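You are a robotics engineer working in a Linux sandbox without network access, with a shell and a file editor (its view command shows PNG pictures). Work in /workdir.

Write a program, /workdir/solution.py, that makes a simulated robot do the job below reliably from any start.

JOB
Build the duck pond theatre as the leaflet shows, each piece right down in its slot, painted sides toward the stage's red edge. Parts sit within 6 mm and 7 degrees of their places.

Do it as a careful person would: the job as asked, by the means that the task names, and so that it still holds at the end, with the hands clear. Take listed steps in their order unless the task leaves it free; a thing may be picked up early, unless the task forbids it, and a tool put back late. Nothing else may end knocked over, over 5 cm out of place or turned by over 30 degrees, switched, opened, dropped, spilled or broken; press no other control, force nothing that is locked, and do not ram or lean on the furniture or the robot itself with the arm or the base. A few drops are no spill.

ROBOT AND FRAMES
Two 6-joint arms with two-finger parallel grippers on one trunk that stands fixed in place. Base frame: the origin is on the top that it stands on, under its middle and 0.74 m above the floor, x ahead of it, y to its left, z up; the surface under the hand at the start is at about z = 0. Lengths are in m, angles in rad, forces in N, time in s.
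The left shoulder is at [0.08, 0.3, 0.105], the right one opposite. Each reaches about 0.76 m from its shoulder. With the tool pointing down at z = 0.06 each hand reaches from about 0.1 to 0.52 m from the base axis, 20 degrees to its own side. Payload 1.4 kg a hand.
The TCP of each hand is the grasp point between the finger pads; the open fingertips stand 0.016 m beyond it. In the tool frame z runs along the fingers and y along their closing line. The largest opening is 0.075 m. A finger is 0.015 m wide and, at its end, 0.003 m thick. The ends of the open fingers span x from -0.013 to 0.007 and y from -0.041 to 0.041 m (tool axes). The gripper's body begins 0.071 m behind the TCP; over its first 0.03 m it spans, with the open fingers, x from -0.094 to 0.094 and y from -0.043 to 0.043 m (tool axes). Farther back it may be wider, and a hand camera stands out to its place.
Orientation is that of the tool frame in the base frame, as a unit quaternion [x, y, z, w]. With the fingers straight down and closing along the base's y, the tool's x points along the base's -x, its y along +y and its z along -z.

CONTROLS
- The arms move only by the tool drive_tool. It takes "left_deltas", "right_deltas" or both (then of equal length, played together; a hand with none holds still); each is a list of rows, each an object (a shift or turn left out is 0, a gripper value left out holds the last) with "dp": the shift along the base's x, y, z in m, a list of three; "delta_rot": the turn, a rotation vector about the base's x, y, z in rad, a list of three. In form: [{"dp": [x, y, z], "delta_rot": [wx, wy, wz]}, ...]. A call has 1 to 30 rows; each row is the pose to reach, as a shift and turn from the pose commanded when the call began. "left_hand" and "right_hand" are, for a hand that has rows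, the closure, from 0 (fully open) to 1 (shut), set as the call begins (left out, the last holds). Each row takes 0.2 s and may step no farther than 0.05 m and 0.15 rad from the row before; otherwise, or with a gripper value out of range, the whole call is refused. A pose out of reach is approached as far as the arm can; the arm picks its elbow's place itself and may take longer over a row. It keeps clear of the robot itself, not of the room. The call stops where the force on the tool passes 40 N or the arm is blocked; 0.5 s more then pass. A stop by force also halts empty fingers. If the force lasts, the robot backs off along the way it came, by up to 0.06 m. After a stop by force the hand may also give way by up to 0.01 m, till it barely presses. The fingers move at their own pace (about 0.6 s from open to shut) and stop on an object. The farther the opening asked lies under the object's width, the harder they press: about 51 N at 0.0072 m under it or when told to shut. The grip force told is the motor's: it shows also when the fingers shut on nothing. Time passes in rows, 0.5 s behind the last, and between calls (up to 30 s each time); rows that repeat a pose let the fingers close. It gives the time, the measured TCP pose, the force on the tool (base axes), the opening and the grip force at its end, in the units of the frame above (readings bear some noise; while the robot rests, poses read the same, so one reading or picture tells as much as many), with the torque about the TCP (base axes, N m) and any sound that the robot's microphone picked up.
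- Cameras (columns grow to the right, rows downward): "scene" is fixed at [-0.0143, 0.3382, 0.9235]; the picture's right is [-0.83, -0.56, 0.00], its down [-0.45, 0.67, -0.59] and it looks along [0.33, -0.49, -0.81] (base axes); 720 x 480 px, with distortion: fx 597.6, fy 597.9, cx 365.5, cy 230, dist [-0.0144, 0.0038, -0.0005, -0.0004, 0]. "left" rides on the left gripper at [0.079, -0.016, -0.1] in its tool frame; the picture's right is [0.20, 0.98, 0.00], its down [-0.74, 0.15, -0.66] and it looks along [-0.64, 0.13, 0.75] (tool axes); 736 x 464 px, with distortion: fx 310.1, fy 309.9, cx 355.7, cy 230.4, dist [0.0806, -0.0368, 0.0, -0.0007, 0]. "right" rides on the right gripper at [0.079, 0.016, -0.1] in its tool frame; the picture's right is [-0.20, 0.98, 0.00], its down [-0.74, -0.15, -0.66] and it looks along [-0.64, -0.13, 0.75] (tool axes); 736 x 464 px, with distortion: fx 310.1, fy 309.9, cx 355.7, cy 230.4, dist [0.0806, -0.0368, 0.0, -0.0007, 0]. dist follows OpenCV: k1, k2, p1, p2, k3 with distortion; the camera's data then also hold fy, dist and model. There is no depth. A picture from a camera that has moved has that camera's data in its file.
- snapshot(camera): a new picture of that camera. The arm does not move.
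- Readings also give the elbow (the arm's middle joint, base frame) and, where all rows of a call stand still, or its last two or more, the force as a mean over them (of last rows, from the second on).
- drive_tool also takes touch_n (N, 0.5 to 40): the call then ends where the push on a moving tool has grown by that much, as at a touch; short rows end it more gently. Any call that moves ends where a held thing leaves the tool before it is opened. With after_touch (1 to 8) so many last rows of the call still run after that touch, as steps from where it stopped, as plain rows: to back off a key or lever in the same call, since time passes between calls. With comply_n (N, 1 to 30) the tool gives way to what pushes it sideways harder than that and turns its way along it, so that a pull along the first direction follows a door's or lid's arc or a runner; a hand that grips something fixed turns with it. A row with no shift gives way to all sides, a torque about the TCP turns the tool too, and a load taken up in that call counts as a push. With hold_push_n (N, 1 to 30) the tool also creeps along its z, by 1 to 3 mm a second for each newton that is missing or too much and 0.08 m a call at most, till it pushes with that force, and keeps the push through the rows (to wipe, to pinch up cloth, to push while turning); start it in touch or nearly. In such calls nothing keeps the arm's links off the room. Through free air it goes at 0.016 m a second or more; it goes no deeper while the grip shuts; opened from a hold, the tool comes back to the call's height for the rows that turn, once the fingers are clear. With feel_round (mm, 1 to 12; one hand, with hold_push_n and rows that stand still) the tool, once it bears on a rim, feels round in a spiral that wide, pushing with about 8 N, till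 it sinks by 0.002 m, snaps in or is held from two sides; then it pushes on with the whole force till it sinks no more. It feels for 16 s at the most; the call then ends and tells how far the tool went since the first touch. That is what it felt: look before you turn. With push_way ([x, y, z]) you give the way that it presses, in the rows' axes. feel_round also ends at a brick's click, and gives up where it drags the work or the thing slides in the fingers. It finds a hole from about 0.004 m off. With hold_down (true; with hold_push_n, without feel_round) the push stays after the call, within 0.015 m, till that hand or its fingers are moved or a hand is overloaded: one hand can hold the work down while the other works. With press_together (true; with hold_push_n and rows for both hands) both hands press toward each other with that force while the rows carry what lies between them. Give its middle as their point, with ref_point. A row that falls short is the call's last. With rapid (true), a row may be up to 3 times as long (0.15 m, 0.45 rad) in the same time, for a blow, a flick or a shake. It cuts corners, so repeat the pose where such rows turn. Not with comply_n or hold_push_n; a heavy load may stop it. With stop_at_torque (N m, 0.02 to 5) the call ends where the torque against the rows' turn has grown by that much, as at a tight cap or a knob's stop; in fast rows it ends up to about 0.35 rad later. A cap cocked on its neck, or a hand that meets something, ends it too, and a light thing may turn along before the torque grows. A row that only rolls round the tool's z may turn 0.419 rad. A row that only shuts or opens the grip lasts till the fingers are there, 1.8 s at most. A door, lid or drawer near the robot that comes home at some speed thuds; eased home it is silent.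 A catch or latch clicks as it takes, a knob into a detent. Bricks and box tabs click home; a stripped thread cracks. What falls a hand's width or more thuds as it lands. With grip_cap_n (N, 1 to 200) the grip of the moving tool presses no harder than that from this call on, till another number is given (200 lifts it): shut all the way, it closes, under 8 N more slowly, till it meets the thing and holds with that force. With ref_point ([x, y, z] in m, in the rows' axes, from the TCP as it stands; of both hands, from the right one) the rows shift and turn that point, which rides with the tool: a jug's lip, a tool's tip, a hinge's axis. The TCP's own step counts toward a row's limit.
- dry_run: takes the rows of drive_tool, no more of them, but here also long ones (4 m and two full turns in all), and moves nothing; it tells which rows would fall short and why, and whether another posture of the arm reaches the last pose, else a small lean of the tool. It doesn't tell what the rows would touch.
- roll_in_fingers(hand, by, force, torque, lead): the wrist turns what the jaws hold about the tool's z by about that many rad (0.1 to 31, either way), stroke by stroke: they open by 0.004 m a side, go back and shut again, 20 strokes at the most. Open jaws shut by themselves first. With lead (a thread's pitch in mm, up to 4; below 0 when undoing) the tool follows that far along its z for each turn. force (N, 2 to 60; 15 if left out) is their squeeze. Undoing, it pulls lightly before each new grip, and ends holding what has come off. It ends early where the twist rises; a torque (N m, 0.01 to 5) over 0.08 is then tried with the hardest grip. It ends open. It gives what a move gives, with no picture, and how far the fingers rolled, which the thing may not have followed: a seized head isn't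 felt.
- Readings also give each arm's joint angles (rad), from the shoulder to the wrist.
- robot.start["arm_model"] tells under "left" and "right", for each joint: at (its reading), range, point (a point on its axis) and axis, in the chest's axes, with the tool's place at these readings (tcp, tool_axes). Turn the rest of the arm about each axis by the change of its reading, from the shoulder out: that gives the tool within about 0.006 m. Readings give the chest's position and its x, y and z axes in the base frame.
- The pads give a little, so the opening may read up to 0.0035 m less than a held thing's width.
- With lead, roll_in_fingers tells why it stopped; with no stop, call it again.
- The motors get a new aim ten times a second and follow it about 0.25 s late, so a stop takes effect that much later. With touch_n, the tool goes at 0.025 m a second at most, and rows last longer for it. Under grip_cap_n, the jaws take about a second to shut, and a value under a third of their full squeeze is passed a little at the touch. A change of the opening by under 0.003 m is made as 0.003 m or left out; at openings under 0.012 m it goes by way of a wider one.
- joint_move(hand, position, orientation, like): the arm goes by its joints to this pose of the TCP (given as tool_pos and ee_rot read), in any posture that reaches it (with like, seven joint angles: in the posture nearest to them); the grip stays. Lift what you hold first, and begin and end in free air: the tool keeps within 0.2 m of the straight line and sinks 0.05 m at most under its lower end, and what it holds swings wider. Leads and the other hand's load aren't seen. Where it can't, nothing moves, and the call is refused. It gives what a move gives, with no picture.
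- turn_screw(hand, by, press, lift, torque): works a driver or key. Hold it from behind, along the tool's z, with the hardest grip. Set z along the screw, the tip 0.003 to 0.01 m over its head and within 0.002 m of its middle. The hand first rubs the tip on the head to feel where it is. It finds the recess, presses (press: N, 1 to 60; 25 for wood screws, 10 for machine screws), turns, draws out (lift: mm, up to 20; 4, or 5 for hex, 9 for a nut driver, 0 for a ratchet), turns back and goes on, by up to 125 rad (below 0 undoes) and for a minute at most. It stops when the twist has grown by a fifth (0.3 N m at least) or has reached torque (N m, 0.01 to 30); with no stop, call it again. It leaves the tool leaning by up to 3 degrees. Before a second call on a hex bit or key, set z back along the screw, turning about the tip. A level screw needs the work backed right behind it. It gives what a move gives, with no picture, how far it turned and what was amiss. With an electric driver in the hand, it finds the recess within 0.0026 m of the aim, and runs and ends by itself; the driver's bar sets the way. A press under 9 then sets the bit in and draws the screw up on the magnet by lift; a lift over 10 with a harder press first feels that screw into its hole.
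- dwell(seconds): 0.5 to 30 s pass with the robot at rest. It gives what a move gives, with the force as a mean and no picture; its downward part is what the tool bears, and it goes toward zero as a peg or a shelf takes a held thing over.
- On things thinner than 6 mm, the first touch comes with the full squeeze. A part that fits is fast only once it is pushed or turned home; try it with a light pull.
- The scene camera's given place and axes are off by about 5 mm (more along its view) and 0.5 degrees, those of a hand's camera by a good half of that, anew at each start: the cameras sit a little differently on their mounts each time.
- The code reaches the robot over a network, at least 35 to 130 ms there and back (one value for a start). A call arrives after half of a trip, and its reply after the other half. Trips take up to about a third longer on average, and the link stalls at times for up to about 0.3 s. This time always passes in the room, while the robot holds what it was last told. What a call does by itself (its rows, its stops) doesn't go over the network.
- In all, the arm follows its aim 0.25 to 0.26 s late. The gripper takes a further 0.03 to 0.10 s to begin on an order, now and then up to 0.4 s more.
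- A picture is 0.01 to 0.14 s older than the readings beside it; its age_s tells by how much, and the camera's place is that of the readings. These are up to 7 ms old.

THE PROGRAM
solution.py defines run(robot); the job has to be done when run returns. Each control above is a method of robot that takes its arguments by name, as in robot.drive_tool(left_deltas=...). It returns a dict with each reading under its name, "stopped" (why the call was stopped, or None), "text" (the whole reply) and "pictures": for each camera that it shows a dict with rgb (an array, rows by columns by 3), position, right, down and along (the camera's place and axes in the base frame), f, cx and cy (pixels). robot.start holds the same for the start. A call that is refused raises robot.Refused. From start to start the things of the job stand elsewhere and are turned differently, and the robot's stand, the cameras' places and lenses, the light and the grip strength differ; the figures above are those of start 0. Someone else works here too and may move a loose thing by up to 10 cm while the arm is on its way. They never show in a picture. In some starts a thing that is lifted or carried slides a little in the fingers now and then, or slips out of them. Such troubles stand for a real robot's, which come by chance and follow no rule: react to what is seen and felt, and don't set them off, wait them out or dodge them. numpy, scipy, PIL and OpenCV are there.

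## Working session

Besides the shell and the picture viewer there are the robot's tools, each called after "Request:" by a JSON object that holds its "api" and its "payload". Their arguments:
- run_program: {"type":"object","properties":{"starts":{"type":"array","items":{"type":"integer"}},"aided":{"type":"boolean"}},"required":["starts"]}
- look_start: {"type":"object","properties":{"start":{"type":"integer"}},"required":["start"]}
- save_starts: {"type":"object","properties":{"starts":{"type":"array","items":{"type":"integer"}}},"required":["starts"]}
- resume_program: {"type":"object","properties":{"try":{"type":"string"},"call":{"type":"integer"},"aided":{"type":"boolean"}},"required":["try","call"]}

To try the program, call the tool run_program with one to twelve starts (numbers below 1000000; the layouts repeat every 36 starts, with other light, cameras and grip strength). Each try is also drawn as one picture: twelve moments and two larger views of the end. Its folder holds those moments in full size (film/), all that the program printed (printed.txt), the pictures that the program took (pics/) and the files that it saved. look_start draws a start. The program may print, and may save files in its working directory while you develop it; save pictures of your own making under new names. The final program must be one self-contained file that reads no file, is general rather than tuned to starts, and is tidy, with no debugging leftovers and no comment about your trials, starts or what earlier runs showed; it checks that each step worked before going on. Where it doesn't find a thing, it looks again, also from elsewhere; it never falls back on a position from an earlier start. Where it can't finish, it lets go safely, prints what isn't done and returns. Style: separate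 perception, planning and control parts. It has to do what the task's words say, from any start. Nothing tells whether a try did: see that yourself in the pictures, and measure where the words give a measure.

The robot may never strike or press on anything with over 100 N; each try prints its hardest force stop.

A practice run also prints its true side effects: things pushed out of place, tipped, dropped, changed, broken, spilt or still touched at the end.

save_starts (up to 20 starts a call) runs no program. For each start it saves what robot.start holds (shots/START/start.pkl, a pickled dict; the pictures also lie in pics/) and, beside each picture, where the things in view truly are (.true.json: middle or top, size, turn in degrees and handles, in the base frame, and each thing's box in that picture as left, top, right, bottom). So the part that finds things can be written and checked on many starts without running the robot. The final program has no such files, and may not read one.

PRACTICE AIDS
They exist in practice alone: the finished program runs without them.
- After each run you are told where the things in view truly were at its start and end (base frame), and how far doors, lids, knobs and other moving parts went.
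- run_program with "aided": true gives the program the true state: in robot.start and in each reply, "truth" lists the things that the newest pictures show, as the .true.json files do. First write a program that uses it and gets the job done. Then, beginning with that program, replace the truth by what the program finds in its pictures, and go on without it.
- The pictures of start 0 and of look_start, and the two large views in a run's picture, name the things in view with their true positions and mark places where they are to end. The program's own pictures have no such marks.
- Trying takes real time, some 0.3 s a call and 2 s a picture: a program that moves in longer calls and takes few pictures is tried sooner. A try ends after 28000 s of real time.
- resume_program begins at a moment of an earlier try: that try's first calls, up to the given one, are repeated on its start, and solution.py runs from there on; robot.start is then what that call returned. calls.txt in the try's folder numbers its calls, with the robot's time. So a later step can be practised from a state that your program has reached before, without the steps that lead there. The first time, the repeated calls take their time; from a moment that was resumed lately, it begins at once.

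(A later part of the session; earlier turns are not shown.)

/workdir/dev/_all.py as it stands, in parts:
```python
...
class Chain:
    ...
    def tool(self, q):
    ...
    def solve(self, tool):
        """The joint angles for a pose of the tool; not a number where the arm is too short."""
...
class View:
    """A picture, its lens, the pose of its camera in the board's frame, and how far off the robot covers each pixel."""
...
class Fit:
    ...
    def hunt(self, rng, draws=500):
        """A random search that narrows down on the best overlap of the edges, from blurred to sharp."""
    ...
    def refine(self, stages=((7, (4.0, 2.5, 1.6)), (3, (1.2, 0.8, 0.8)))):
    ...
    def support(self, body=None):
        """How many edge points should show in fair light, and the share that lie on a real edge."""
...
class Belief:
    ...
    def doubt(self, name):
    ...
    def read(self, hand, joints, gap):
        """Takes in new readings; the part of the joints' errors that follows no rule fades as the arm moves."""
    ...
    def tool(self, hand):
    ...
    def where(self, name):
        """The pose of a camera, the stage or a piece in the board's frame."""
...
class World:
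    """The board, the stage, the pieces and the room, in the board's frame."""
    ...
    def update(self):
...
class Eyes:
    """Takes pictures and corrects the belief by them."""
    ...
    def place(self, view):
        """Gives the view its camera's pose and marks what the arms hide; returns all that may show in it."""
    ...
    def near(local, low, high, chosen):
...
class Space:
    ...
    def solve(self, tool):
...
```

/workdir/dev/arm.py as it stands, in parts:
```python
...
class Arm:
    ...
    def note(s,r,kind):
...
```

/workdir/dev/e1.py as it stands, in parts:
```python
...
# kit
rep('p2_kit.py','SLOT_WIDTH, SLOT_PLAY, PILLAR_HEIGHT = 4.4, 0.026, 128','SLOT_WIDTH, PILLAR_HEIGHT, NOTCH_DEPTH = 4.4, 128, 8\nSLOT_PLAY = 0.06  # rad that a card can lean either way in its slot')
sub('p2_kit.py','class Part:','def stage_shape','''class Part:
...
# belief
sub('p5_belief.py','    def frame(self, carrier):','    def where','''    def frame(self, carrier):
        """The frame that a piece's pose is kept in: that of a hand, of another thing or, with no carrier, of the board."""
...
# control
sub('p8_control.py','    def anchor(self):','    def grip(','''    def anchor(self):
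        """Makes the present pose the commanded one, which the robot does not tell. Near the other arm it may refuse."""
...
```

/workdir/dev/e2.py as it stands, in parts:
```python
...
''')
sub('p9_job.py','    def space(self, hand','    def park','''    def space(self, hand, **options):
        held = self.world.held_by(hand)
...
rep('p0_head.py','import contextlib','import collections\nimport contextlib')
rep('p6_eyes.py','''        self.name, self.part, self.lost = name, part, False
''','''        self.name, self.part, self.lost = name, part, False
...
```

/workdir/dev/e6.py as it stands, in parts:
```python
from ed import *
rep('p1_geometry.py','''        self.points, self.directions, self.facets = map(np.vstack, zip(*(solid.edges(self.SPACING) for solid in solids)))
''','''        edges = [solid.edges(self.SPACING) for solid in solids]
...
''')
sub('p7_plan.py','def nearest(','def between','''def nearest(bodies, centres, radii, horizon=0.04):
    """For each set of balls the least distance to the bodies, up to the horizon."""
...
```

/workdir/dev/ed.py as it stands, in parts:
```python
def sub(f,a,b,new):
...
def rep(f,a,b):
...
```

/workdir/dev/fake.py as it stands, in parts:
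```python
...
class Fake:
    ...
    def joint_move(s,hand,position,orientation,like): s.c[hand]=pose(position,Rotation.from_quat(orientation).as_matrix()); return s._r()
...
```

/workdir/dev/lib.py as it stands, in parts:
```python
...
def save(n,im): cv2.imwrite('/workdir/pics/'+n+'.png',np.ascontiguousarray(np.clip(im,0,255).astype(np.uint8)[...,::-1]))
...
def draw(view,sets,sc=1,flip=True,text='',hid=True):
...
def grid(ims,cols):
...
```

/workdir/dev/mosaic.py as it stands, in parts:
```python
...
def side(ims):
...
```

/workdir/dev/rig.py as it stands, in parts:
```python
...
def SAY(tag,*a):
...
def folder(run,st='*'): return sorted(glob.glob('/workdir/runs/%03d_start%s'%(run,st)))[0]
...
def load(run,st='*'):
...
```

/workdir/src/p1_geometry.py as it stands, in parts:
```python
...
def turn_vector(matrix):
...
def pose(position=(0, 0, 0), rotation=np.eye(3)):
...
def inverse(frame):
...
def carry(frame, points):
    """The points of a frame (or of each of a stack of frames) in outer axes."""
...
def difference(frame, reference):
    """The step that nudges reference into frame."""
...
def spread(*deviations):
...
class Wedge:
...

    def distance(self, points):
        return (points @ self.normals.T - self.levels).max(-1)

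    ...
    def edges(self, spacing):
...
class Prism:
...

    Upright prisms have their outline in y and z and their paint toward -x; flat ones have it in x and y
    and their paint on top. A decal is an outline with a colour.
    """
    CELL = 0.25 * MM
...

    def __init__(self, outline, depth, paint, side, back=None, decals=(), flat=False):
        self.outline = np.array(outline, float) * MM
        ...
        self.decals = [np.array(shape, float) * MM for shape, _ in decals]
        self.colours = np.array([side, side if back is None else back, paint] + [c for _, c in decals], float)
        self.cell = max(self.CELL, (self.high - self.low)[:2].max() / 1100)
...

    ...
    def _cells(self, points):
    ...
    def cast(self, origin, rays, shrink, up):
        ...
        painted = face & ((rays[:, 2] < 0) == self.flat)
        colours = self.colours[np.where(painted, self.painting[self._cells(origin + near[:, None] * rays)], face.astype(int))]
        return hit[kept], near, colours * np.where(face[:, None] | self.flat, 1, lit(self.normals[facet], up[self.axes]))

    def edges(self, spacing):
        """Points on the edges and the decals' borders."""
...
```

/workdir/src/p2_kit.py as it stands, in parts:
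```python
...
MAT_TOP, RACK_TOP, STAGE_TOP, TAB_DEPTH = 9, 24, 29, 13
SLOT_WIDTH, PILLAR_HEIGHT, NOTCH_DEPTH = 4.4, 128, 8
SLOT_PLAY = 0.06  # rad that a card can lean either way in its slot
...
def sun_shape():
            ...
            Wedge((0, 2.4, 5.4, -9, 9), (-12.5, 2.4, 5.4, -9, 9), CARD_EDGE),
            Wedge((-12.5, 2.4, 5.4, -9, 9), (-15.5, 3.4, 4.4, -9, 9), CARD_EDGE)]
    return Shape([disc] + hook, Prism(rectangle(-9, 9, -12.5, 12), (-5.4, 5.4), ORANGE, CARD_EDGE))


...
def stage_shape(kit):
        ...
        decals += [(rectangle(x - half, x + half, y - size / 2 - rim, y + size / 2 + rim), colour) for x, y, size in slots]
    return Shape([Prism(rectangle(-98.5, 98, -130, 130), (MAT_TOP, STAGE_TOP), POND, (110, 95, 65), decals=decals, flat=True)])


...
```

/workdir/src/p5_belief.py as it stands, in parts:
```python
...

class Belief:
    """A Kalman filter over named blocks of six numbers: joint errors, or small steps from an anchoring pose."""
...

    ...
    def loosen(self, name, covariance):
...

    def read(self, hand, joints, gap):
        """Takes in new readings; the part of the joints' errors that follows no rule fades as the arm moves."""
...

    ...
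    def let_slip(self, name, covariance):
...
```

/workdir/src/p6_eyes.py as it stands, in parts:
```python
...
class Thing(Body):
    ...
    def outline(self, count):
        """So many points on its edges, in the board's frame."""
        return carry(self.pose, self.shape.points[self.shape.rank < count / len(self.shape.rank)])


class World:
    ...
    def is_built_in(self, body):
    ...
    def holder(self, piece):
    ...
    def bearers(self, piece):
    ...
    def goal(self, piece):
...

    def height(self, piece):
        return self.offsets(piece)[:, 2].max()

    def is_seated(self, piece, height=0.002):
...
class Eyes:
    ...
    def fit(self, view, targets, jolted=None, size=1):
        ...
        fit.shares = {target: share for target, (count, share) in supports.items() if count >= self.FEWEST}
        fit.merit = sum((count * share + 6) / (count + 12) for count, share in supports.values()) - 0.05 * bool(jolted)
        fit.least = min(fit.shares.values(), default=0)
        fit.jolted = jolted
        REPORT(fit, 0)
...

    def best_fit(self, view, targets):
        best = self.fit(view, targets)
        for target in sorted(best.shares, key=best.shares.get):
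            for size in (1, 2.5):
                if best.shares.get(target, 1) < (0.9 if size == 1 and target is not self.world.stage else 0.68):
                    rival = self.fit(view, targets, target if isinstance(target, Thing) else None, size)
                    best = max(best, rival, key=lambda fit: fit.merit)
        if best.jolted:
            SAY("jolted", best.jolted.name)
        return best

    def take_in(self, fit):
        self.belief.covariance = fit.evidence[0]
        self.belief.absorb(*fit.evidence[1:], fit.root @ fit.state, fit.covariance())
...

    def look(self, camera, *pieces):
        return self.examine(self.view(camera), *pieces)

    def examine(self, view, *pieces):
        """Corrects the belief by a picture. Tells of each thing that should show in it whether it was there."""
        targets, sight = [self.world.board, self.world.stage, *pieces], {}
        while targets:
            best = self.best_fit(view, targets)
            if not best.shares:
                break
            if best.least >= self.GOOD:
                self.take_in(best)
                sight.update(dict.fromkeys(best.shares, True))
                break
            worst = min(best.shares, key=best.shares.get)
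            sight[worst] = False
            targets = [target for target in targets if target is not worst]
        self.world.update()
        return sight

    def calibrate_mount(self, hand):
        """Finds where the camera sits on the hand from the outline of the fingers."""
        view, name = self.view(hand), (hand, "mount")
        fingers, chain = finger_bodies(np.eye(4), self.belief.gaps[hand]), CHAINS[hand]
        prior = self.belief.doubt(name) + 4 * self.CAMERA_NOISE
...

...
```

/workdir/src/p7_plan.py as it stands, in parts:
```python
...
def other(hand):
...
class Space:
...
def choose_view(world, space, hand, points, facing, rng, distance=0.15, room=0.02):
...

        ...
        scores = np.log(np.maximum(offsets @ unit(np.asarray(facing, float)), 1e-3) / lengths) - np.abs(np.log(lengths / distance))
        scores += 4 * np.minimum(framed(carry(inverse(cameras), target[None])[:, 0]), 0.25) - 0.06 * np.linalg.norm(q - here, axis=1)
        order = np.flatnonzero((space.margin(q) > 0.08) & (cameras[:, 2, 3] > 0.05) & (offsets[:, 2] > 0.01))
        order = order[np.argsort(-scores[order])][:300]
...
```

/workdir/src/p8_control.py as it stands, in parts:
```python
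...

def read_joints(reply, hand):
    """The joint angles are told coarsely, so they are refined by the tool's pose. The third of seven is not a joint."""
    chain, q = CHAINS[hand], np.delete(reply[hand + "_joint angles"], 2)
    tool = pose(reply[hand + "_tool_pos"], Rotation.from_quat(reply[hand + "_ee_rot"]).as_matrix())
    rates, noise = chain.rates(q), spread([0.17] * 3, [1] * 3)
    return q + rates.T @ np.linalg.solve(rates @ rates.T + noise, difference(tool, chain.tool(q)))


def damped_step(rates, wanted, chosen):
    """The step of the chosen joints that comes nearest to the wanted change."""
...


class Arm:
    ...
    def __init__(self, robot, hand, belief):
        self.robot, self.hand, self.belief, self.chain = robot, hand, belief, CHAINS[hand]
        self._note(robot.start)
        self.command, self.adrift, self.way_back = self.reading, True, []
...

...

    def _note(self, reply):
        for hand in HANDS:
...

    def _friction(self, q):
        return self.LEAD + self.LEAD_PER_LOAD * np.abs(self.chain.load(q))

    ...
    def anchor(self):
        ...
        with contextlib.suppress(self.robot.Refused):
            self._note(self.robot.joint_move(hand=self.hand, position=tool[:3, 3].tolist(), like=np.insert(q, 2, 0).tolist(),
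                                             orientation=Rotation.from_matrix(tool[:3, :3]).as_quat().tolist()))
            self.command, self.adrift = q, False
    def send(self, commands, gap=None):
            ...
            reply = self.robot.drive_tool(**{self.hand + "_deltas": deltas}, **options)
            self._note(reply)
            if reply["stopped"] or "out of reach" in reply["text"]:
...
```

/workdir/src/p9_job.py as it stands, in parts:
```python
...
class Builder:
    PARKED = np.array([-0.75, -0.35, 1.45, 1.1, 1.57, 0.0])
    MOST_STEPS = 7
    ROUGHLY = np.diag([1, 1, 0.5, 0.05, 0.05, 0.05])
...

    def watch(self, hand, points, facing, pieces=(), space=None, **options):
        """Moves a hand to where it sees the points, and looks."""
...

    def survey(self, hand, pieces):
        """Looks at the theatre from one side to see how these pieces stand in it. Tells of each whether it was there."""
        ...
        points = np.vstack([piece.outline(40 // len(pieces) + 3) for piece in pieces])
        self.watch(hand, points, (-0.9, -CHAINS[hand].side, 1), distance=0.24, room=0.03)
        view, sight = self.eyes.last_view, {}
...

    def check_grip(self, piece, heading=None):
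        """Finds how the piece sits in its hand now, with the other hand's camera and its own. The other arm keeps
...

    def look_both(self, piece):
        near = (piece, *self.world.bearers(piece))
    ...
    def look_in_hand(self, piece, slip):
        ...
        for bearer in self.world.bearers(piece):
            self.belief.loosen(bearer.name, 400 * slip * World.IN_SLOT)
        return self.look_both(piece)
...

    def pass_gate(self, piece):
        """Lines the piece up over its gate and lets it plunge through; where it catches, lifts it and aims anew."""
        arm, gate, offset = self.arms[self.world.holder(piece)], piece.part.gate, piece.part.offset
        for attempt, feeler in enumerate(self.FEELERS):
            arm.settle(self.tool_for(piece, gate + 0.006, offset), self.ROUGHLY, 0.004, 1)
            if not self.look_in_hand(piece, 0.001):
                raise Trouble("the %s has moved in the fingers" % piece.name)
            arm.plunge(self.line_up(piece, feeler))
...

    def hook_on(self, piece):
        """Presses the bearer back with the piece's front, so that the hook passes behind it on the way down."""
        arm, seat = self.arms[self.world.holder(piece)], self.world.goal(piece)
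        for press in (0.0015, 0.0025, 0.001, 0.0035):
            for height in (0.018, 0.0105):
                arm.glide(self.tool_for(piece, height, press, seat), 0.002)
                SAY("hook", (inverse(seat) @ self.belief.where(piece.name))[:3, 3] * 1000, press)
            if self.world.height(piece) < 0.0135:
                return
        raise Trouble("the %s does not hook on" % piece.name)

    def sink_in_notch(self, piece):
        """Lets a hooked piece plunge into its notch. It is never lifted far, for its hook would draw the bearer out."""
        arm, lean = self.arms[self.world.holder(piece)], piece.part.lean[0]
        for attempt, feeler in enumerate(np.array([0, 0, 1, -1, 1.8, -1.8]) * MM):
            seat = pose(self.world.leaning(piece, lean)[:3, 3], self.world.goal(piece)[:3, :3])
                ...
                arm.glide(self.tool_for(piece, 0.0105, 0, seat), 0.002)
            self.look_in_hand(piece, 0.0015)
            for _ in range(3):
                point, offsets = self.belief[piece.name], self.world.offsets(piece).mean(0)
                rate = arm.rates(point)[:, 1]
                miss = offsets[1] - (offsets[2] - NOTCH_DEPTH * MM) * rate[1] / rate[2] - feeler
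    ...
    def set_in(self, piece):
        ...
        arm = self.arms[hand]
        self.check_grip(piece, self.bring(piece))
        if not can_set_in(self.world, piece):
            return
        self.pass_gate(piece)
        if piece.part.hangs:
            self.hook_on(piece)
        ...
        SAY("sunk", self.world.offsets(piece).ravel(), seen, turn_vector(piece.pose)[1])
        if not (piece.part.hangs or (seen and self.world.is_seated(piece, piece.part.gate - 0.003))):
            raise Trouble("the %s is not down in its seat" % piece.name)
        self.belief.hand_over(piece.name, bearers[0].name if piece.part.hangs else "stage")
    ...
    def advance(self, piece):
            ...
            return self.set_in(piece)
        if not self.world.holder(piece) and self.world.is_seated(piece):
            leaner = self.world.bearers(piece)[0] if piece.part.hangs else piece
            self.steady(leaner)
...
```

```bash
cd /workdir; cat > dev/t51.py <<'E'
import sys; sys.path.insert(0,'/workdir/dev')
from rig import *
d=load(16,5); w=World(); ims=[]
ref=[x for x in d['views'] if x['n']==599][-1]
for n in (602,603,605,606):
    v=[x for x in d['views'] if x['n']==n][0]
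    view=View(v['pic']); view.camera=v['camera']
    for k,p in w.pieces.items(): p.pose=ref['pieces'][k]
    w.stage.pose=ref['stage']; scene=[w.board,w.stage,*[p for p in w.pieces.values() if p.name!='arch']]
    best=None
    for t in range(4):
        view.pose=v['pose'].copy(); view.cover[:]=np.inf
        fit=Fit([view],[w.board,w.stage,w.pieces['sky'],w.pieces['right pillar'],w.pieces['cherry tree'],w.pieces['short wave']],scene,[view],spread([.012]*3,[.04]*3)); fit.hunt(np.random.default_rng(t),1500); fit.refine()
        if best is None or fit.support()[1]>best[0]: best=(fit.support()[1],view.pose.copy(),draw(view,fit.sets,1))
    e=difference(best[1],v['pose']); q=v['readings']['right']; print(n,best[0],e*1000)
    ch=CHAINS['right']; rel=ch.mount; J=np.array([difference(ch.tool(q+1e-5*np.eye(6)[k])@rel,ch.tool(q)@rel)/1e-5 for k in range(6)]).T
    W=np.diag([1,1,1,.2,.2,.2]); print('  dq',np.linalg.solve(J,e),'load',ch.load(q)); ims.append(best[2])
save('a',grid(ims,2))
E
python dev/t51.py
```

```text
602 0.4923975169658661 [  9.219   -0.8215   6.4484  11.6875 -17.5318 -34.5568]
  dq [ 0.0428 -0.0381  0.0171 -0.1846  0.0204  0.2139] load [ 0.     -0.5701  5.035   0.5188  0.3215 -0.0215]
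603 0.47280704975128174 [  3.1012   3.4188   2.8588   3.7992 -13.8267 -11.4764]
  dq [ 0.0497 -0.0471  0.0224 -0.1359  0.0198  0.1634] load [ 0.     -0.5701  5.035   0.5188  0.3215 -0.0215]
605 0.5272355675697327 [ -8.2189   3.6364  -8.0959 -45.417  -36.161   34.6302]
  dq [ 0.0128 -0.0126  0.0062  0.0161  0.0076 -0.0701] load [ 0.      0.2026  5.3632  0.6218  0.2921 -0.0237]
606 0.5452081561088562 [  2.5799   1.8679   1.8205   2.5488 -10.7678 -11.1736]
  dq [ 0.0176 -0.0147  0.0075 -0.0559  0.0105  0.0612] load [ 0.      0.2026  5.3632  0.6218  0.2921 -0.0237]
```

```bash
cd /workdir; cat > dev/t51.py <<'E'
import sys; sys.path.insert(0,'/workdir/dev')
from rig import *
d=load(16,5); ims=[]
for n in (602,603,605,606,608):
    w=World(); w.belief.__dict__.update(pickle.load(open(folder(16,5)+'/state/0599.pkl','rb'))['belief']); be=w.belief
    v=[x for x in d['views'] if x['n']==n][0]
    for h in HANDS: be.read(h,v['readings'][h],v['gaps'][h]); be.ways[h]=v['ways'][h]
    view=View(v['pic']); view.camera=v['camera']; eyes=Eyes(None,w); best=None
    for t in range(4):
        scene=eyes.place(view); p0=view.pose.copy()
        fit=Fit([view],[w.board,w.stage,w.pieces['sky'],w.pieces['right pillar'],w.pieces['cherry tree'],w.pieces['short wave']],scene,[view],spread([.012]*3,[.04]*3)); fit.hunt(np.random.default_rng(t),1500); fit.refine()
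        if best is None or fit.support()[1]>best[0]: best=(fit.support()[1],view.pose.copy(),draw(view,fit.sets,1))
    e=difference(best[1],p0); q=v['readings']['right']; print(n,best[0],e*1000,v['ways']['right'])
    ch=CHAINS['right']; rel=ch.mount; J=np.array([difference(ch.tool(q+1e-5*np.eye(6)[k])@rel,ch.tool(q)@rel)/1e-5 for k in range(6)]).T
    W=np.diag([1,1,1,.2,.2,.2]); A=W@J
    for k in range(6):
        s=A[:,k]@(W@e)/(A[:,k]@A[:,k]); print('   joint',k,round(s,4),'resid',round(np.linalg.norm(W@e-s*A[:,k])*1000,1),end='')
    print(); ims.append(best[2])
for k in ('zero','flex','play'): print(k,be['right',k],np.sqrt(np.diag(be.doubt(('right',k)))))
save('a',grid(ims[:4],2))
E
python dev/t51.py
```

```text
602 0.7276552319526672 [  8.8315  -0.877    6.3235  10.3382 -23.0285 -31.6546] [ 1. -1.  1.  1. -1.  1.]
   joint 0 -0.0383 resid 10.4   joint 1 0.0139 resid 12.7   joint 2 -0.011 resid 13.2   joint 3 -0.0063 resid 13.5   joint 4 0.0011 resid 13.6   joint 5 0.0252 resid 12.2
603 0.7276991009712219 [  2.7195   3.2686   3.2585   1.6817 -24.3123  -8.8858] [ 1. -1.  1.  1. -1.  1.]
   joint 0 -0.0057 resid 7.3   joint 1 -0.006 resid 7.2   joint 2 -0.0154 resid 5.9   joint 3 -0.0142 resid 6.9   joint 4 -0.0057 resid 7.3   joint 5 -0.0016 resid 7.4
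605 0.8423025608062744 [ -7.9607   3.4023  -8.0706 -46.1556 -37.1915  36.6392] [ 1.  1.  1. -1.  1. -1.]
   joint 0 0.0444 resid 15.1   joint 1 -0.0419 resid 12.9   joint 2 -0.0107 resid 18.0   joint 3 -0.0524 resid 14.8   joint 4 0.0022 resid 18.3   joint 5 -0.0749 resid 4.9
606 0.8826836943626404 [  2.5186   1.7916   2.1805   3.4592 -12.0596  -9.9421] [ 1.  1.  1. -1.  1. -1.]
   joint 0 -0.0082 resid 4.6   joint 1 -0.0008 resid 4.9   joint 2 -0.009 resid 4.2   joint 3 -0.0077 resid 4.7   joint 4 0.0006 resid 5.0   joint 5 0.0052 resid 4.8
608 0.7562261819839478 [ 2.6063 -1.9208  0.9249  2.8209  3.9665 -2.0225] [ 1.  1. -1.  1.  1.  1.]
   joint 0 -0.0085 resid 2.6   joint 1 0.0067 resid 2.6   joint 2 0.0006 resid 3.5   joint 3 -0.0008 resid 3.5   joint 4 -0.0008 resid 3.5   joint 5 0.0102 resid 2.6
zero [ 0.0015 -0.0153 -0.0038 -0.105  -0.0073 -0.0488] [0.0071 0.0007 0.0022 0.001  0.0005 0.0016]
flex [0.     0.0013 0.0004 0.0025 0.0063 0.    ] [0.     0.0001 0.0004 0.0013 0.0037 0.    ]
play [0.0021 0.     0.     0.0005 0.0024 0.0006] [0.0001 0.     0.     0.0005 0.0006 0.0003]
```

```bash
cd /workdir; python dev/crop.py 16.5 stage 575 580 654 && cp pics/a.png pics/b.png && python dev/crop.py 16.11 stage 449 452 598 && python -c "
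import cv2,numpy as np
a=np.vstack([cv2.imread('pics/b.png'),cv2.imread('pics/a.png')]); cv2.imwrite('pics/a.png',a)"; python - <<'E'
import cv2,numpy as np
a=cv2.imread('/workdir/runs/016_start5/fits/0575.jpg')[350:680,830:1250]; b=cv2.imread('/workdir/runs/016_start11/fits/0449.jpg')
cv2.imwrite('/workdir/pics/b.png',np.vstack([cv2.resize(a,(1472,int(1472*330/420))),b]))
E
```

```text
Traceback (most recent call last):
  File "/workdir/dev/crop.py", line 22, in <module>
    run,_,st=sys.argv[1].partition('.'); save('a',grid(crops(int(run),st or '*',sys.argv[2],map(int,sys.argv[3:])),min(4,len(sys.argv)-3)))
                                                       ~~~~~^^^^^^^^^^^^^^^^^^^^^^^^^^^^^^^^^^^^^^^^^^^^^^^^^^^^^^
  File "/workdir/dev/crop.py", line 7, in crops
    v=[x for x in d['views'] if x['n']==n]; v=[x for x in v if name in x['targets']][-1:] or v[-1:]; v=v[0]
                                                                                                       ~^^^
IndexError: list index out of range
```

View /workdir/pics/b.png

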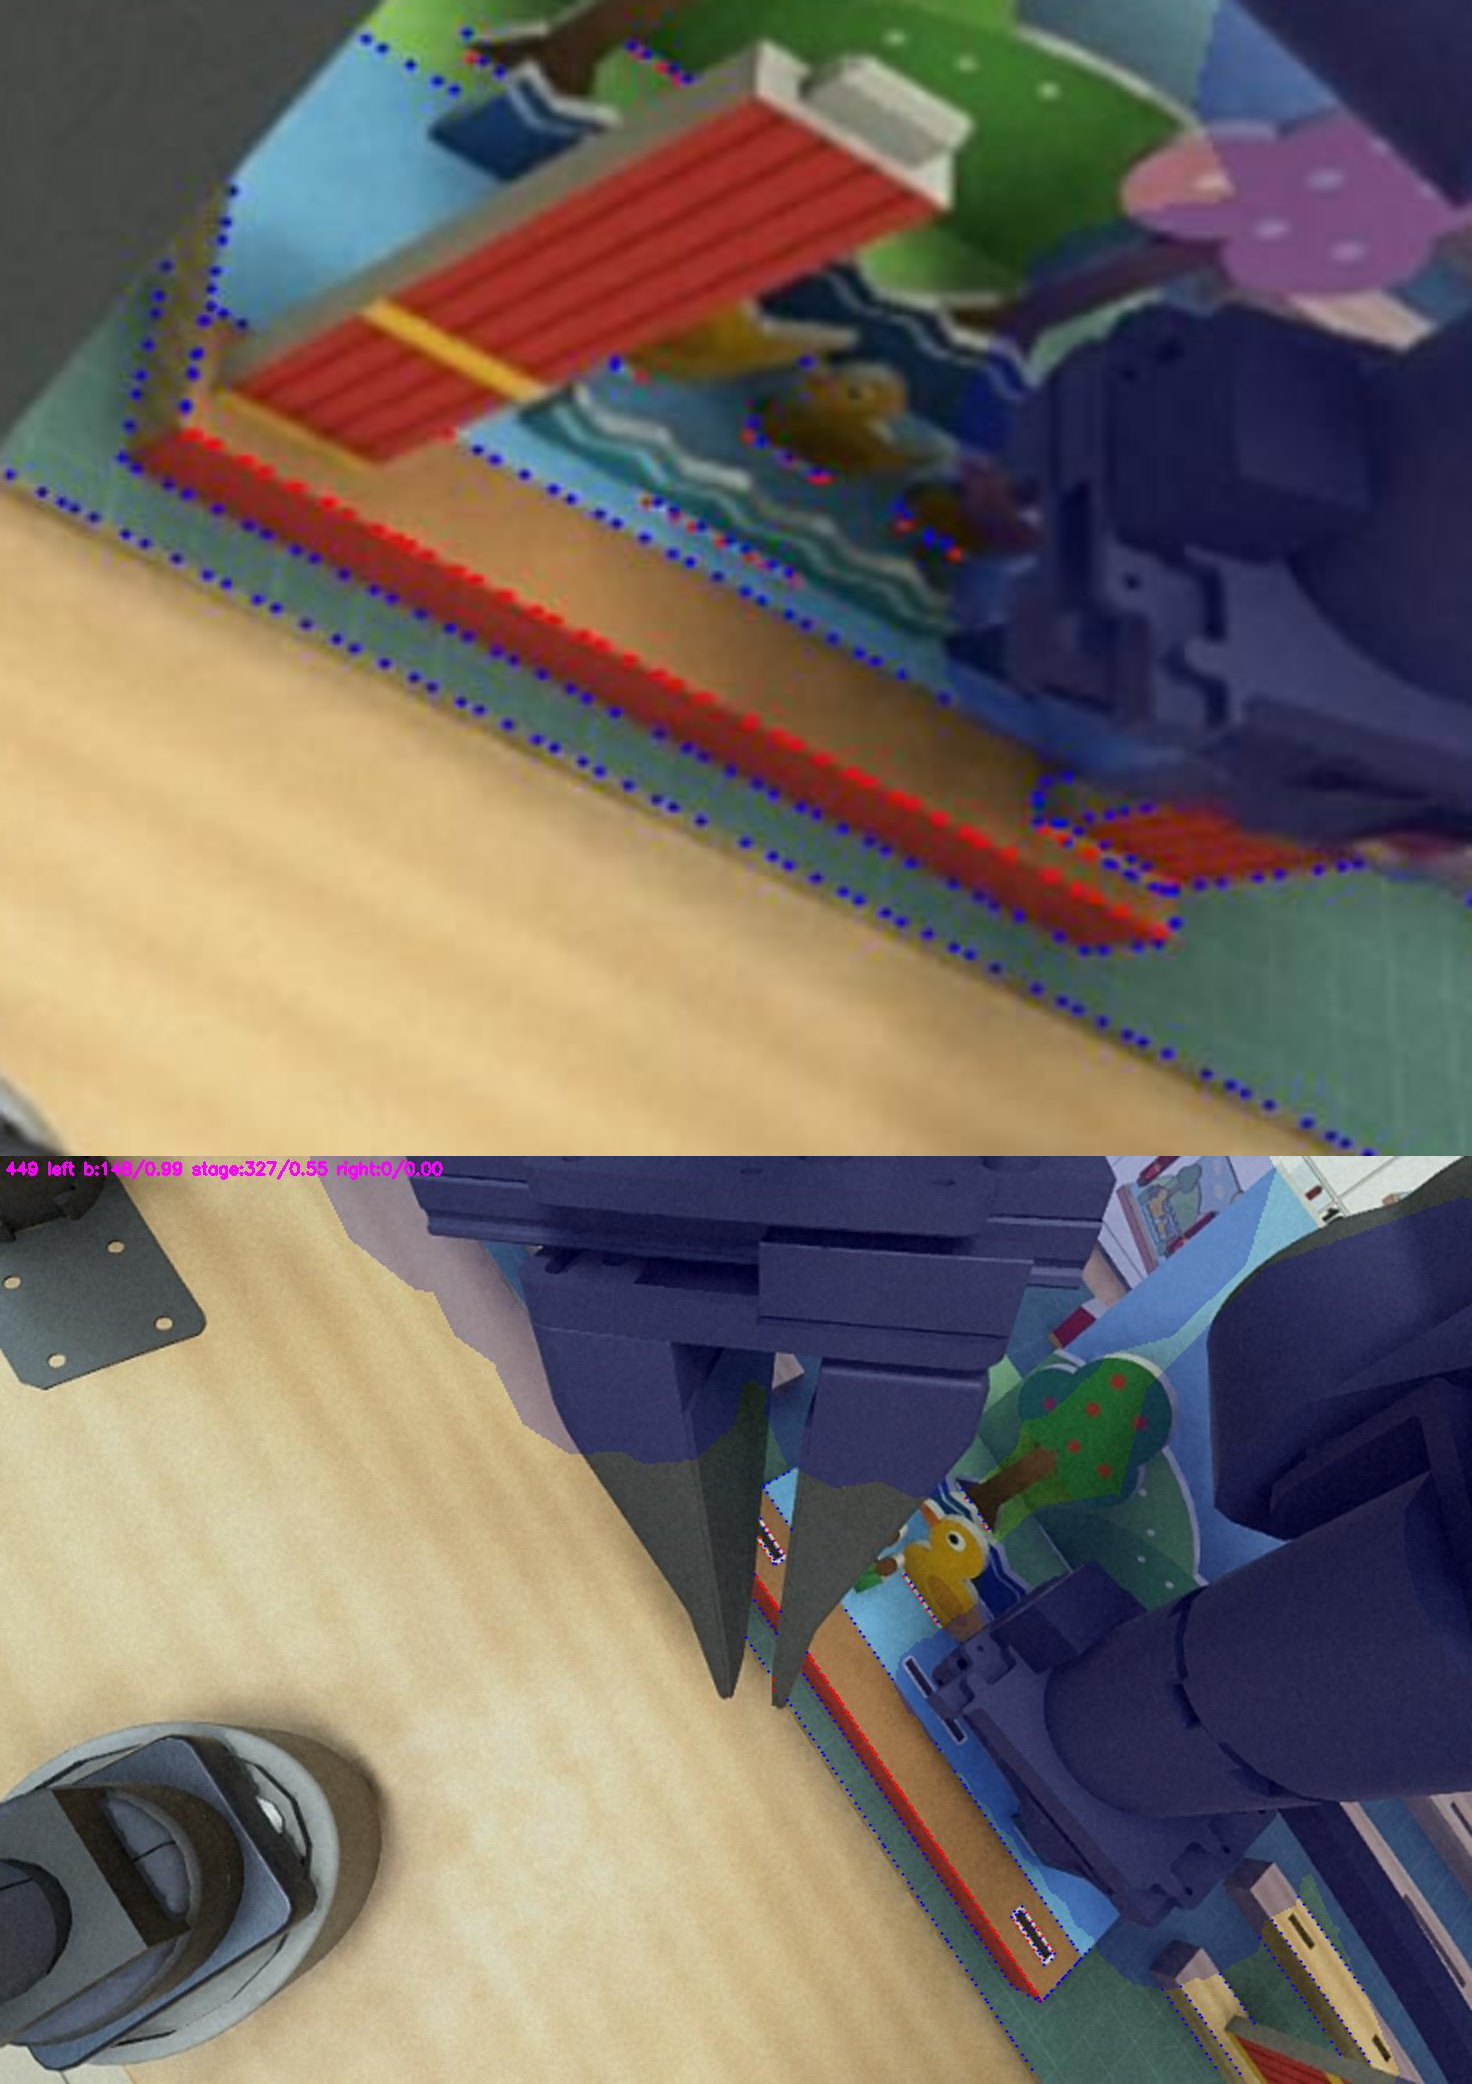

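```bash
cd /workdir; cp -r src dev/src_v5; cat dev/ed.py; python - <<'E'
import sys; sys.path.insert(0,'dev')
from ed import *
rep('p1_geometry.py','''    and their paint on top. A decal is an outline with a colour.
''','''    and their paint on top. The odd colour is that of an upright one's back, or of a flat one's side toward -x.
    A decal is an outline with a colour.
''')
rep('p1_geometry.py','paint, side, back=None, decals=(), flat=False','paint, side, odd=None, decals=(), flat=False')
rep('p1_geometry.py','[side, side if back is None else back, paint]','[side, side if odd is None else odd, paint]')
rep('p1_geometry.py','''        colours = self.colours[np.where(painted, self.painting[self._cells(origin + near[:, None] * rays)], face.astype(int))]
''','''        odd = self.normals[facet, 0] < -0.5 if self.flat else face
        colours = self.colours[np.where(painted, self.painting[self._cells(origin + near[:, None] * rays)], odd.astype(int))]
''')
rep('p2_kit.py','POND, (110, 95, 65), decals=decals, flat=True)','POND, (110, 95, 65), (140, 48, 42), decals, True)')
E
grep -n "odd" src/*.py
```

```text
def sub(f,a,b,new):
    f='/workdir/src/'+f; s=open(f).read(); i=s.index(a); j=s.index(b,i+1) if b else len(s); open(f,'w').write(s[:i]+new+s[j:])
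def rep(f,a,b):
    f='/workdir/src/'+f; s=open(f).read(); assert s.count(a)==1,(s.count(a),a); open(f,'w').write(s.replace(a,b))
src/p1_geometry.py:151:    and their paint on top. The odd colour is that of an upright one's back, or of a flat one's side toward -x.
src/p1_geometry.py:157:    def __init__(self, outline, depth, paint, side, odd=None, decals=(), flat=False):
src/p1_geometry.py:169:        self.colours = np.array([side, side if odd is None else odd, paint] + [c for _, c in decals], float)
src/p1_geometry.py:224:        odd = self.normals[facet, 0] < -0.5 if self.flat else face
src/p1_geometry.py:225:        colours = self.colours[np.where(painted, self.painting[self._cells(origin + near[:, None] * rays)], odd.astype(int))]
```

```bash
cd /workdir; python - <<'E'
import sys; sys.path.insert(0,'dev')
from ed import *
# readings
sub('p8_control.py','def read_joints(reply, hand):','def damped_step','')
rep('p5_belief.py','class Belief:','''def read_joints(reply, hand):
    """The joint angles are told coarsely, so they are refined by the tool's pose. The third of seven is not a joint."""
    chain, q = CHAINS[hand], np.delete(reply[hand + "_joint angles"], 2)
    tool = pose(reply[hand + "_tool_pos"], Rotation.from_quat(reply[hand + "_ee_rot"]).as_matrix())
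    rates, noise = chain.rates(q), spread([0.17] * 3, [1] * 3)
    return q + rates.T @ np.linalg.solve(rates @ rates.T + noise, difference(tool, chain.tool(q)))


class Belief:''')
rep('p5_belief.py','''    def read(self, hand, joints, gap):''','''    def note(self, reply):
        for hand in HANDS:
            self.read(hand, read_joints(reply, hand), reply[hand + "_finger_gap"])

    def read(self, hand, joints, gap):''')
sub('p8_control.py','    def _note(self, reply):','    def _friction','')
rep('p8_control.py','self._note(robot.start)','belief.note(robot.start)')
rep('p8_control.py','''            self._note(self.robot.joint_move(hand=self.hand, position=tool[:3, 3].tolist(), like=np.insert(q, 2, 0).tolist(),
                                             orientation''','''            self.belief.note(self.robot.joint_move(hand=self.hand, position=tool[:3, 3].tolist(), like=np.insert(q, 2, 0).tolist(),
                                                   orientation''')
rep('p8_control.py','self._note(reply)','self.belief.note(reply)')
# eyes
rep('p6_eyes.py','''for count, share in supports.values()) - 0.05 * bool(jolted)
''','''for count, share in supports.values())
        fit.merit -= 0 if jolted is None else 0.05 if self.world.holder(jolted) else 0.2
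''')
sub('p6_eyes.py','    def best_fit(self','    def take_in','''    def best_fit(self, view, targets):
        """The plain fit, or one in which a target that fits poorly has jumped, if that is better by enough."""
        best = self.fit(view, targets)
        for target in sorted(best.shares, key=best.shares.get):
            loose = None if target is self.world.board else target
            for size in (1, 2.5):
                if best.shares.get(target, 1) < (0.9 if size == 1 and loose and self.world.holder(loose) else 0.68):
                    best = max(best, self.fit(view, targets, loose, size), key=lambda fit: fit.merit)
        if best.jolted:
            SAY("jolted", best.jolted.name)
        return best

''')
sub('p6_eyes.py','    def examine(self','    def calibrate_mount','''    def examine(self, view, *pieces):
        """Corrects the belief by a picture, unless the camera itself seems out of place.
        Tells of each thing that should show in it whether it was there."""
        board, stage = self.world.board, self.world.stage
        targets, sight = [board, stage, *pieces], {}
        while True:
            best = self.best_fit(view, targets)
            anchored = board in best.shares or (stage in best.shares and best.jolted is not stage)
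            if not best.shares or ((board in sight or stage in sight) and not anchored):
                break
            if best.least >= self.GOOD:
                self.take_in(best)
                sight.update(dict.fromkeys(best.shares, True))
                break
            worst = min(best.shares, key=best.shares.get)
            sight[worst] = False
            targets = [target for target in targets if target is not worst]
        self.world.update()
        return sight

''')
rep('p6_eyes.py','''    def height(self, piece):''','''    def standoff(self, piece):
        """How far a piece that is to hang on its bearer is behind that, at the tip of its hook."""
        return carry(inverse(self.belief.where(piece.part.rests_on[0])) @ self.belief.where(piece.name), (0, 0, -HOOK_LENGTH * MM))[0]

    def landmarks(self, piece):
        """What a camera should see while the piece goes in: the piece here and in its seat, and the two ends of that."""
        span, drop = piece.part.span, 0.03 * bool(piece.part.rests_on)
        ends = itertools.product([-0.012], np.add.outer((-span, span), (-0.005, 0.005)).ravel(), np.array([2, 4, 6, 8]) * MM - drop)
        return np.vstack([piece.outline(15), carry(self.goal(piece), np.vstack([piece.shape.some(20), *ends]))])

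    def height(self, piece):''')
rep('p6_eyes.py','self.shape.points[self.shape.rank < count / len(self.shape.rank)])','self.shape.some(count))')
rep('p1_geometry.py','''    def distance(self, points):
        return np.min([solid''','''    def some(self, count):
        """So many points on its edges."""
        return self.points[self.rank < count / len(self.rank)]

    def distance(self, points):
        return np.min([solid''')
rep('p2_kit.py','SLOT_WIDTH, PILLAR_HEIGHT, NOTCH_DEPTH = 4.4, 128, 8','SLOT_WIDTH, PILLAR_HEIGHT, NOTCH_DEPTH, HOOK_LENGTH = 4.4, 128, 8, 15.5')
rep('p2_kit.py','(-15.5, 3.4, 4.4, -9, 9)','(-HOOK_LENGTH, 3.4, 4.4, -9, 9)')
# view choice
rep('p7_plan.py','''        scores += 4 * np.minimum(framed(carry(inverse(cameras), target[None])[:, 0]), 0.25) - 0.06 * np.linalg.norm(q - here, axis=1)
''','''        scores += 4 * np.minimum(framed(carry(inverse(cameras), points[::len(points) // 7 + 1])), 0.2).mean(1)
        scores += 3 * np.minimum(np.sin(q[:, 4]), 0.6) - 0.06 * np.linalg.norm(q - here, axis=1)
''')
# job
sub('p9_job.py','    def look(self, camera','    def watch','''    def look(self, camera, *pieces):
        """Looks again where the board or the stage is not as it should be: the arm may still have been swinging,
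        or else the stage has been pushed."""
        for attempt in range(3):
            sight = self.eyes.look(camera, *pieces)
            if False not in (sight.get(self.world.board), sight.get(self.world.stage)):
                break
            SAY("fixture missed", sight.get(self.world.board), sight.get(self.world.stage))
            self.belief.note(self.robot.dwell(seconds=0.5))
            if attempt == 1 and sight.get(self.world.stage) is False:
                self.belief.loosen("stage", 60 * World.BRUSHED)
        return sight

''')
sub('p9_job.py','    def check_grip(self','    def look_both','''    def watch_held(self, piece, facing, heading):
        """Looks at a held piece with the other hand's camera, and at its seat if it is heading there by these joint angles."""
        hand = other(self.world.holder(piece))
        space, points = self.space(hand), self.world.landmarks(piece) if heading else piece.outline(40)
        for q in heading:
            space.beside(q)
        distance = max(0.15, 0.75 * np.ptp(points, axis=0).max())
        return self.watch(hand, points, piece.pose[:3, :3] @ facing, (piece, *self.world.bearers(piece)), space, distance=distance).get(piece)

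    def check_grip(self, piece, heading=()):
        """Finds how the piece sits in its hand now."""
        for slide, facing in ((0.006, (-1, 0, 0.5)), (0.012, (-1, 0, 1.2)), (0.015, (1, 0, 1))):
            self.feel(piece)
            self.belief.let_slip(piece.name, spread(slide, 0, slide, 0, 10 * slide, 0))
            if self.watch_held(piece, facing, heading):
                self.look(self.world.holder(piece), piece, *self.world.bearers(piece))
                return
        raise Trouble("the %s is not to be seen in the hand" % piece.name)

''')
rep('p9_job.py','''            self.belief.loosen(bearer.name, 400 * slip * World.IN_SLOT)''','''            self.belief.loosen(bearer.name, World.TIPPED / 4 if piece.part.hangs else 400 * slip * World.IN_SLOT)''')
rep('p9_job.py','''    def pass_gate(self, piece):
        """Lines the piece up over its gate and lets it plunge through; where it catches, lifts it and aims anew."""
''','''    def pass_gate(self, piece, heading):
        """Lines the piece up over its gate and lets it plunge through. Where it catches, lifts it and aims anew,
        also with a look from the side."""
''')
rep('p9_job.py','''            if not self.look_in_hand(piece, 0.001):
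''','''            if attempt == 1:
                self.belief.let_slip(piece.name, spread(0.001, 0.0002, 0.001, 0.005, 0.01, 0.003))
                self.look(other(arm.hand), piece, *self.world.bearers(piece))
                self.watch_held(piece, (-1, CHAINS[arm.hand].side, 0.7), heading)
            if not self.look_in_hand(piece, 0.001):
''')
sub('p9_job.py','    def hook_on(self','    def sink_in_notch','''    def hook_on(self, piece):
        """Brings the piece's front up to its bearer, so that the hook passes behind that on the way down."""
        arm, ready = self.arms[self.world.holder(piece)], False
        for press in np.array([0.3, 0.3, 0.8, 0.5, 1.2, 0.5, 1.5, 0.5]) * MM:
            arm.glide(self.tool_for(piece, 0.0105 if ready else 0.018, press), 0.002)
            self.look_in_hand(piece, 0.0005)
            SAY("hook", ready, self.world.standoff(piece) * 1000, self.world.height(piece) * 1000, turn_vector(self.world.bearers(piece)[0].pose)[1])
            if self.world.standoff(piece) < -0.006:
                break
            if self.world.height(piece) < 0.0135:
                return
            ready = self.world.standoff(piece) > -0.0011
        raise Trouble("the %s does not hook on" % piece.name)

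''')
rep('p9_job.py','''            self.look_in_hand(piece, 0.0015)
''','''            self.look_in_hand(piece, 0.0015)
            if self.world.standoff(piece) < -0.0045:
                raise Trouble("the %s's hook is not behind its bearer" % piece.name)
''')
rep('p9_job.py','''        self.check_grip(piece, self.bring(piece))
        if not can_set_in(self.world, piece):
            return
        self.pass_gate(piece)
''','''        heading = self.bring(piece)
        self.check_grip(piece, heading)
        if not can_set_in(self.world, piece):
            return
        self.pass_gate(piece, heading)
''')
rep('p9_job.py','''        if not (piece.part.hangs or (seen and self.world.is_seated(piece, piece.part.gate - 0.003))):
''','''        home = self.world.standoff(piece) > -0.0045 if piece.part.hangs else self.world.is_seated(piece, piece.part.gate - 0.003)
        if not (seen and home):
''')
rep('p9_job.py','''        if not self.world.holder(piece) and self.world.is_seated(piece):
''','''        if self.world.is_built_in(piece):
            for hand in HANDS:
                self.survey(hand, [piece], 0.18)
            if self.is_done(piece):
                return
        if not self.world.holder(piece) and self.world.is_seated(piece):
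''')
rep('p9_job.py','def survey(self, hand, pieces):','def survey(self, hand, pieces, distance=0.24):')
rep('p9_job.py','distance=0.24, room=0.03)','distance=distance, room=0.03)')
rep('p9_job.py','MOST_STEPS = 7','MOST_STEPS = 10')
E
cat dev/fake.py
```

```text
"""kinematic stand-in used only to shake out code errors"""
import rig; from rig import *
class Fake:
    class Refused(Exception): pass
    def __init__(s,n):
        s.start=start(n); s.r=dict(s.start); s.c={h:pose(s.r[h+'_tool_pos'],Rotation.from_quat(s.r[h+'_ee_rot']).as_matrix()) for h in HANDS}; s.w=None; s.rows=0
    def _follow(s,h,tool):
        if not hasattr(s,'q'): s.q={k:CHAINS[k].solve(s.c[k]) for k in HANDS}; s.rng=np.random.default_rng(0)
        c=CHAINS[h].solve(tool)-Arm.BIAS; f=Arm.LEAD+Arm.LEAD_PER_LOAD*np.abs(CHAINS[h].load(c)); d=c-s.q[h]
        s.q[h]=np.where(np.abs(d)>f*1.05,c-np.sign(d)*f*(1+s.rng.normal(0,0.1,6)),s.q[h])
    def _r(s):
        for h in HANDS:
            s._follow(h,s.c[h]); t=CHAINS[h].tool(s.q[h])
            s.r[h+'_tool_pos']=t[:3,3]; s.r[h+'_ee_rot']=Rotation.from_matrix(t[:3,:3]).as_quat(); s.r[h+'_joint angles']=np.insert(s.q[h],2,0)
        return dict(s.r)
    def joint_move(s,hand,position,orientation,like): s.c[hand]=pose(position,Rotation.from_quat(orientation).as_matrix()); return s._r()
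    def drive_tool(s,**kw):
        for h in HANDS:
            if h+'_deltas' in kw:
                R=np.array([[0]*6]+[r['dp']+r['delta_rot'] for r in kw[h+'_deltas']]); s.rows+=len(R)-1
                for a,b in zip(R,R[1:]): assert np.linalg.norm((a-b)[:3])<.05 and np.linalg.norm(turn_vector(turn(a[3:])@turn(b[3:]).T))<.15,(a,b)
                for r in R[1:]: s._follow(h,nudged(s.c[h],r))
                s.c[h]=nudged(s.c[h],R[-1])
            if h+'_hand' in kw: s.r[h+'_finger_gap']=.075*(1-kw[h+'_hand']) or S.get('width',.004)-.0008
        return s._r()
    def snapshot(s,camera): return s.start
if __name__=='__main__':
    lib.Eyes.examine=lambda s,c,*a: s.world.update() or dict.fromkeys([s.world.board,s.world.stage,*a],True); lib.Eyes.calibrate_mount=lambda s,h: True
    os.chdir('/tmp'); sys.path.insert(0,'/workdir'); import solution; f=Fake(int(sys.argv[1])); solution.run(f); print('rows',f.rows)
```

```bash
cd /workdir; sed -i 's/    def snapshot(s,camera): return s.start/    def snapshot(s,camera): return s.start\n    def dwell(s,seconds): return s._r()/' dev/fake.py; rm -f /tmp/full.txt; timeout 550 python dev/fake.py 0 2>&1 | tail -8; grep -E "grasp|hook" /tmp/full.txt | cut -c1-120; python -c "
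print([36*k+l for k,l in zip((1,3,30,300,3000,20000,2,5,50,500,5000,10000),(1,13,14,19,20,21,22,23,25,26,28,33))])"
```

```text
UNFINISHED []
calls 499 real 108 in calls 1 cpu 108 MB 168
rows 3885
  [25] grasp sky left [ 0.  -0.8 -0.6] [  0.   0. 114.]
  [55] grasp sun right [ 0.   0.6 -0.8] [ 0.   0.  -0.3]
  [78] hook False 0.4288818807246787 17.49427779219789 -0.049742194230282026
  [81] hook True 0.33789117729416906 10.334965551696301 -0.049742194230282026
  [94] grasp hill right [ 0.  0. -1.] [ 0.  44.  75.9]
  [126] grasp apple tree left [ 0.  -0.3 -0.9] [ 0.  0. 64.]
  [156] grasp cherry tree right [ 0.   0.3 -0.9] [  0.  -10.5  91.5]
  [187] grasp long wave right [ 0.   0.3 -0.9] [ 0. 11. 27.]
  [219] grasp mother duck left [ 0.  -0.2 -1. ] [ 0.   2.1 18.7]
  [250] grasp first duckling right [ 0.  0. -1.] [ 0.  -2.3 13.3]
  [279] grasp second duckling right [ 0.   0.2 -1. ] [ 0.   1.2 16.3]
  [311] grasp left reed right [ 0.  -0.2 -1. ] [ 0.  -0.  14.5]
  [343] grasp right reed right [ 0.  0. -1.] [ 0.  -0.  14.5]
  [374] grasp short wave right [ 0.   0.2 -1. ] [ 0.   9.2 14.5]
  [405] grasp left pillar right [ 0.  0. -1.] [ 0.   0.  85.3]
  [436] grasp right pillar right [ 0.   0.3 -0.9] [ 0.  -6.  21.3]
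  [468] grasp arch left [ 0.  -0.8 -0.6] [ 0.   0.  19.6]
[37, 121, 1094, 10819, 108020, 720021, 94, 203, 1825, 18026, 180028, 360033]
```

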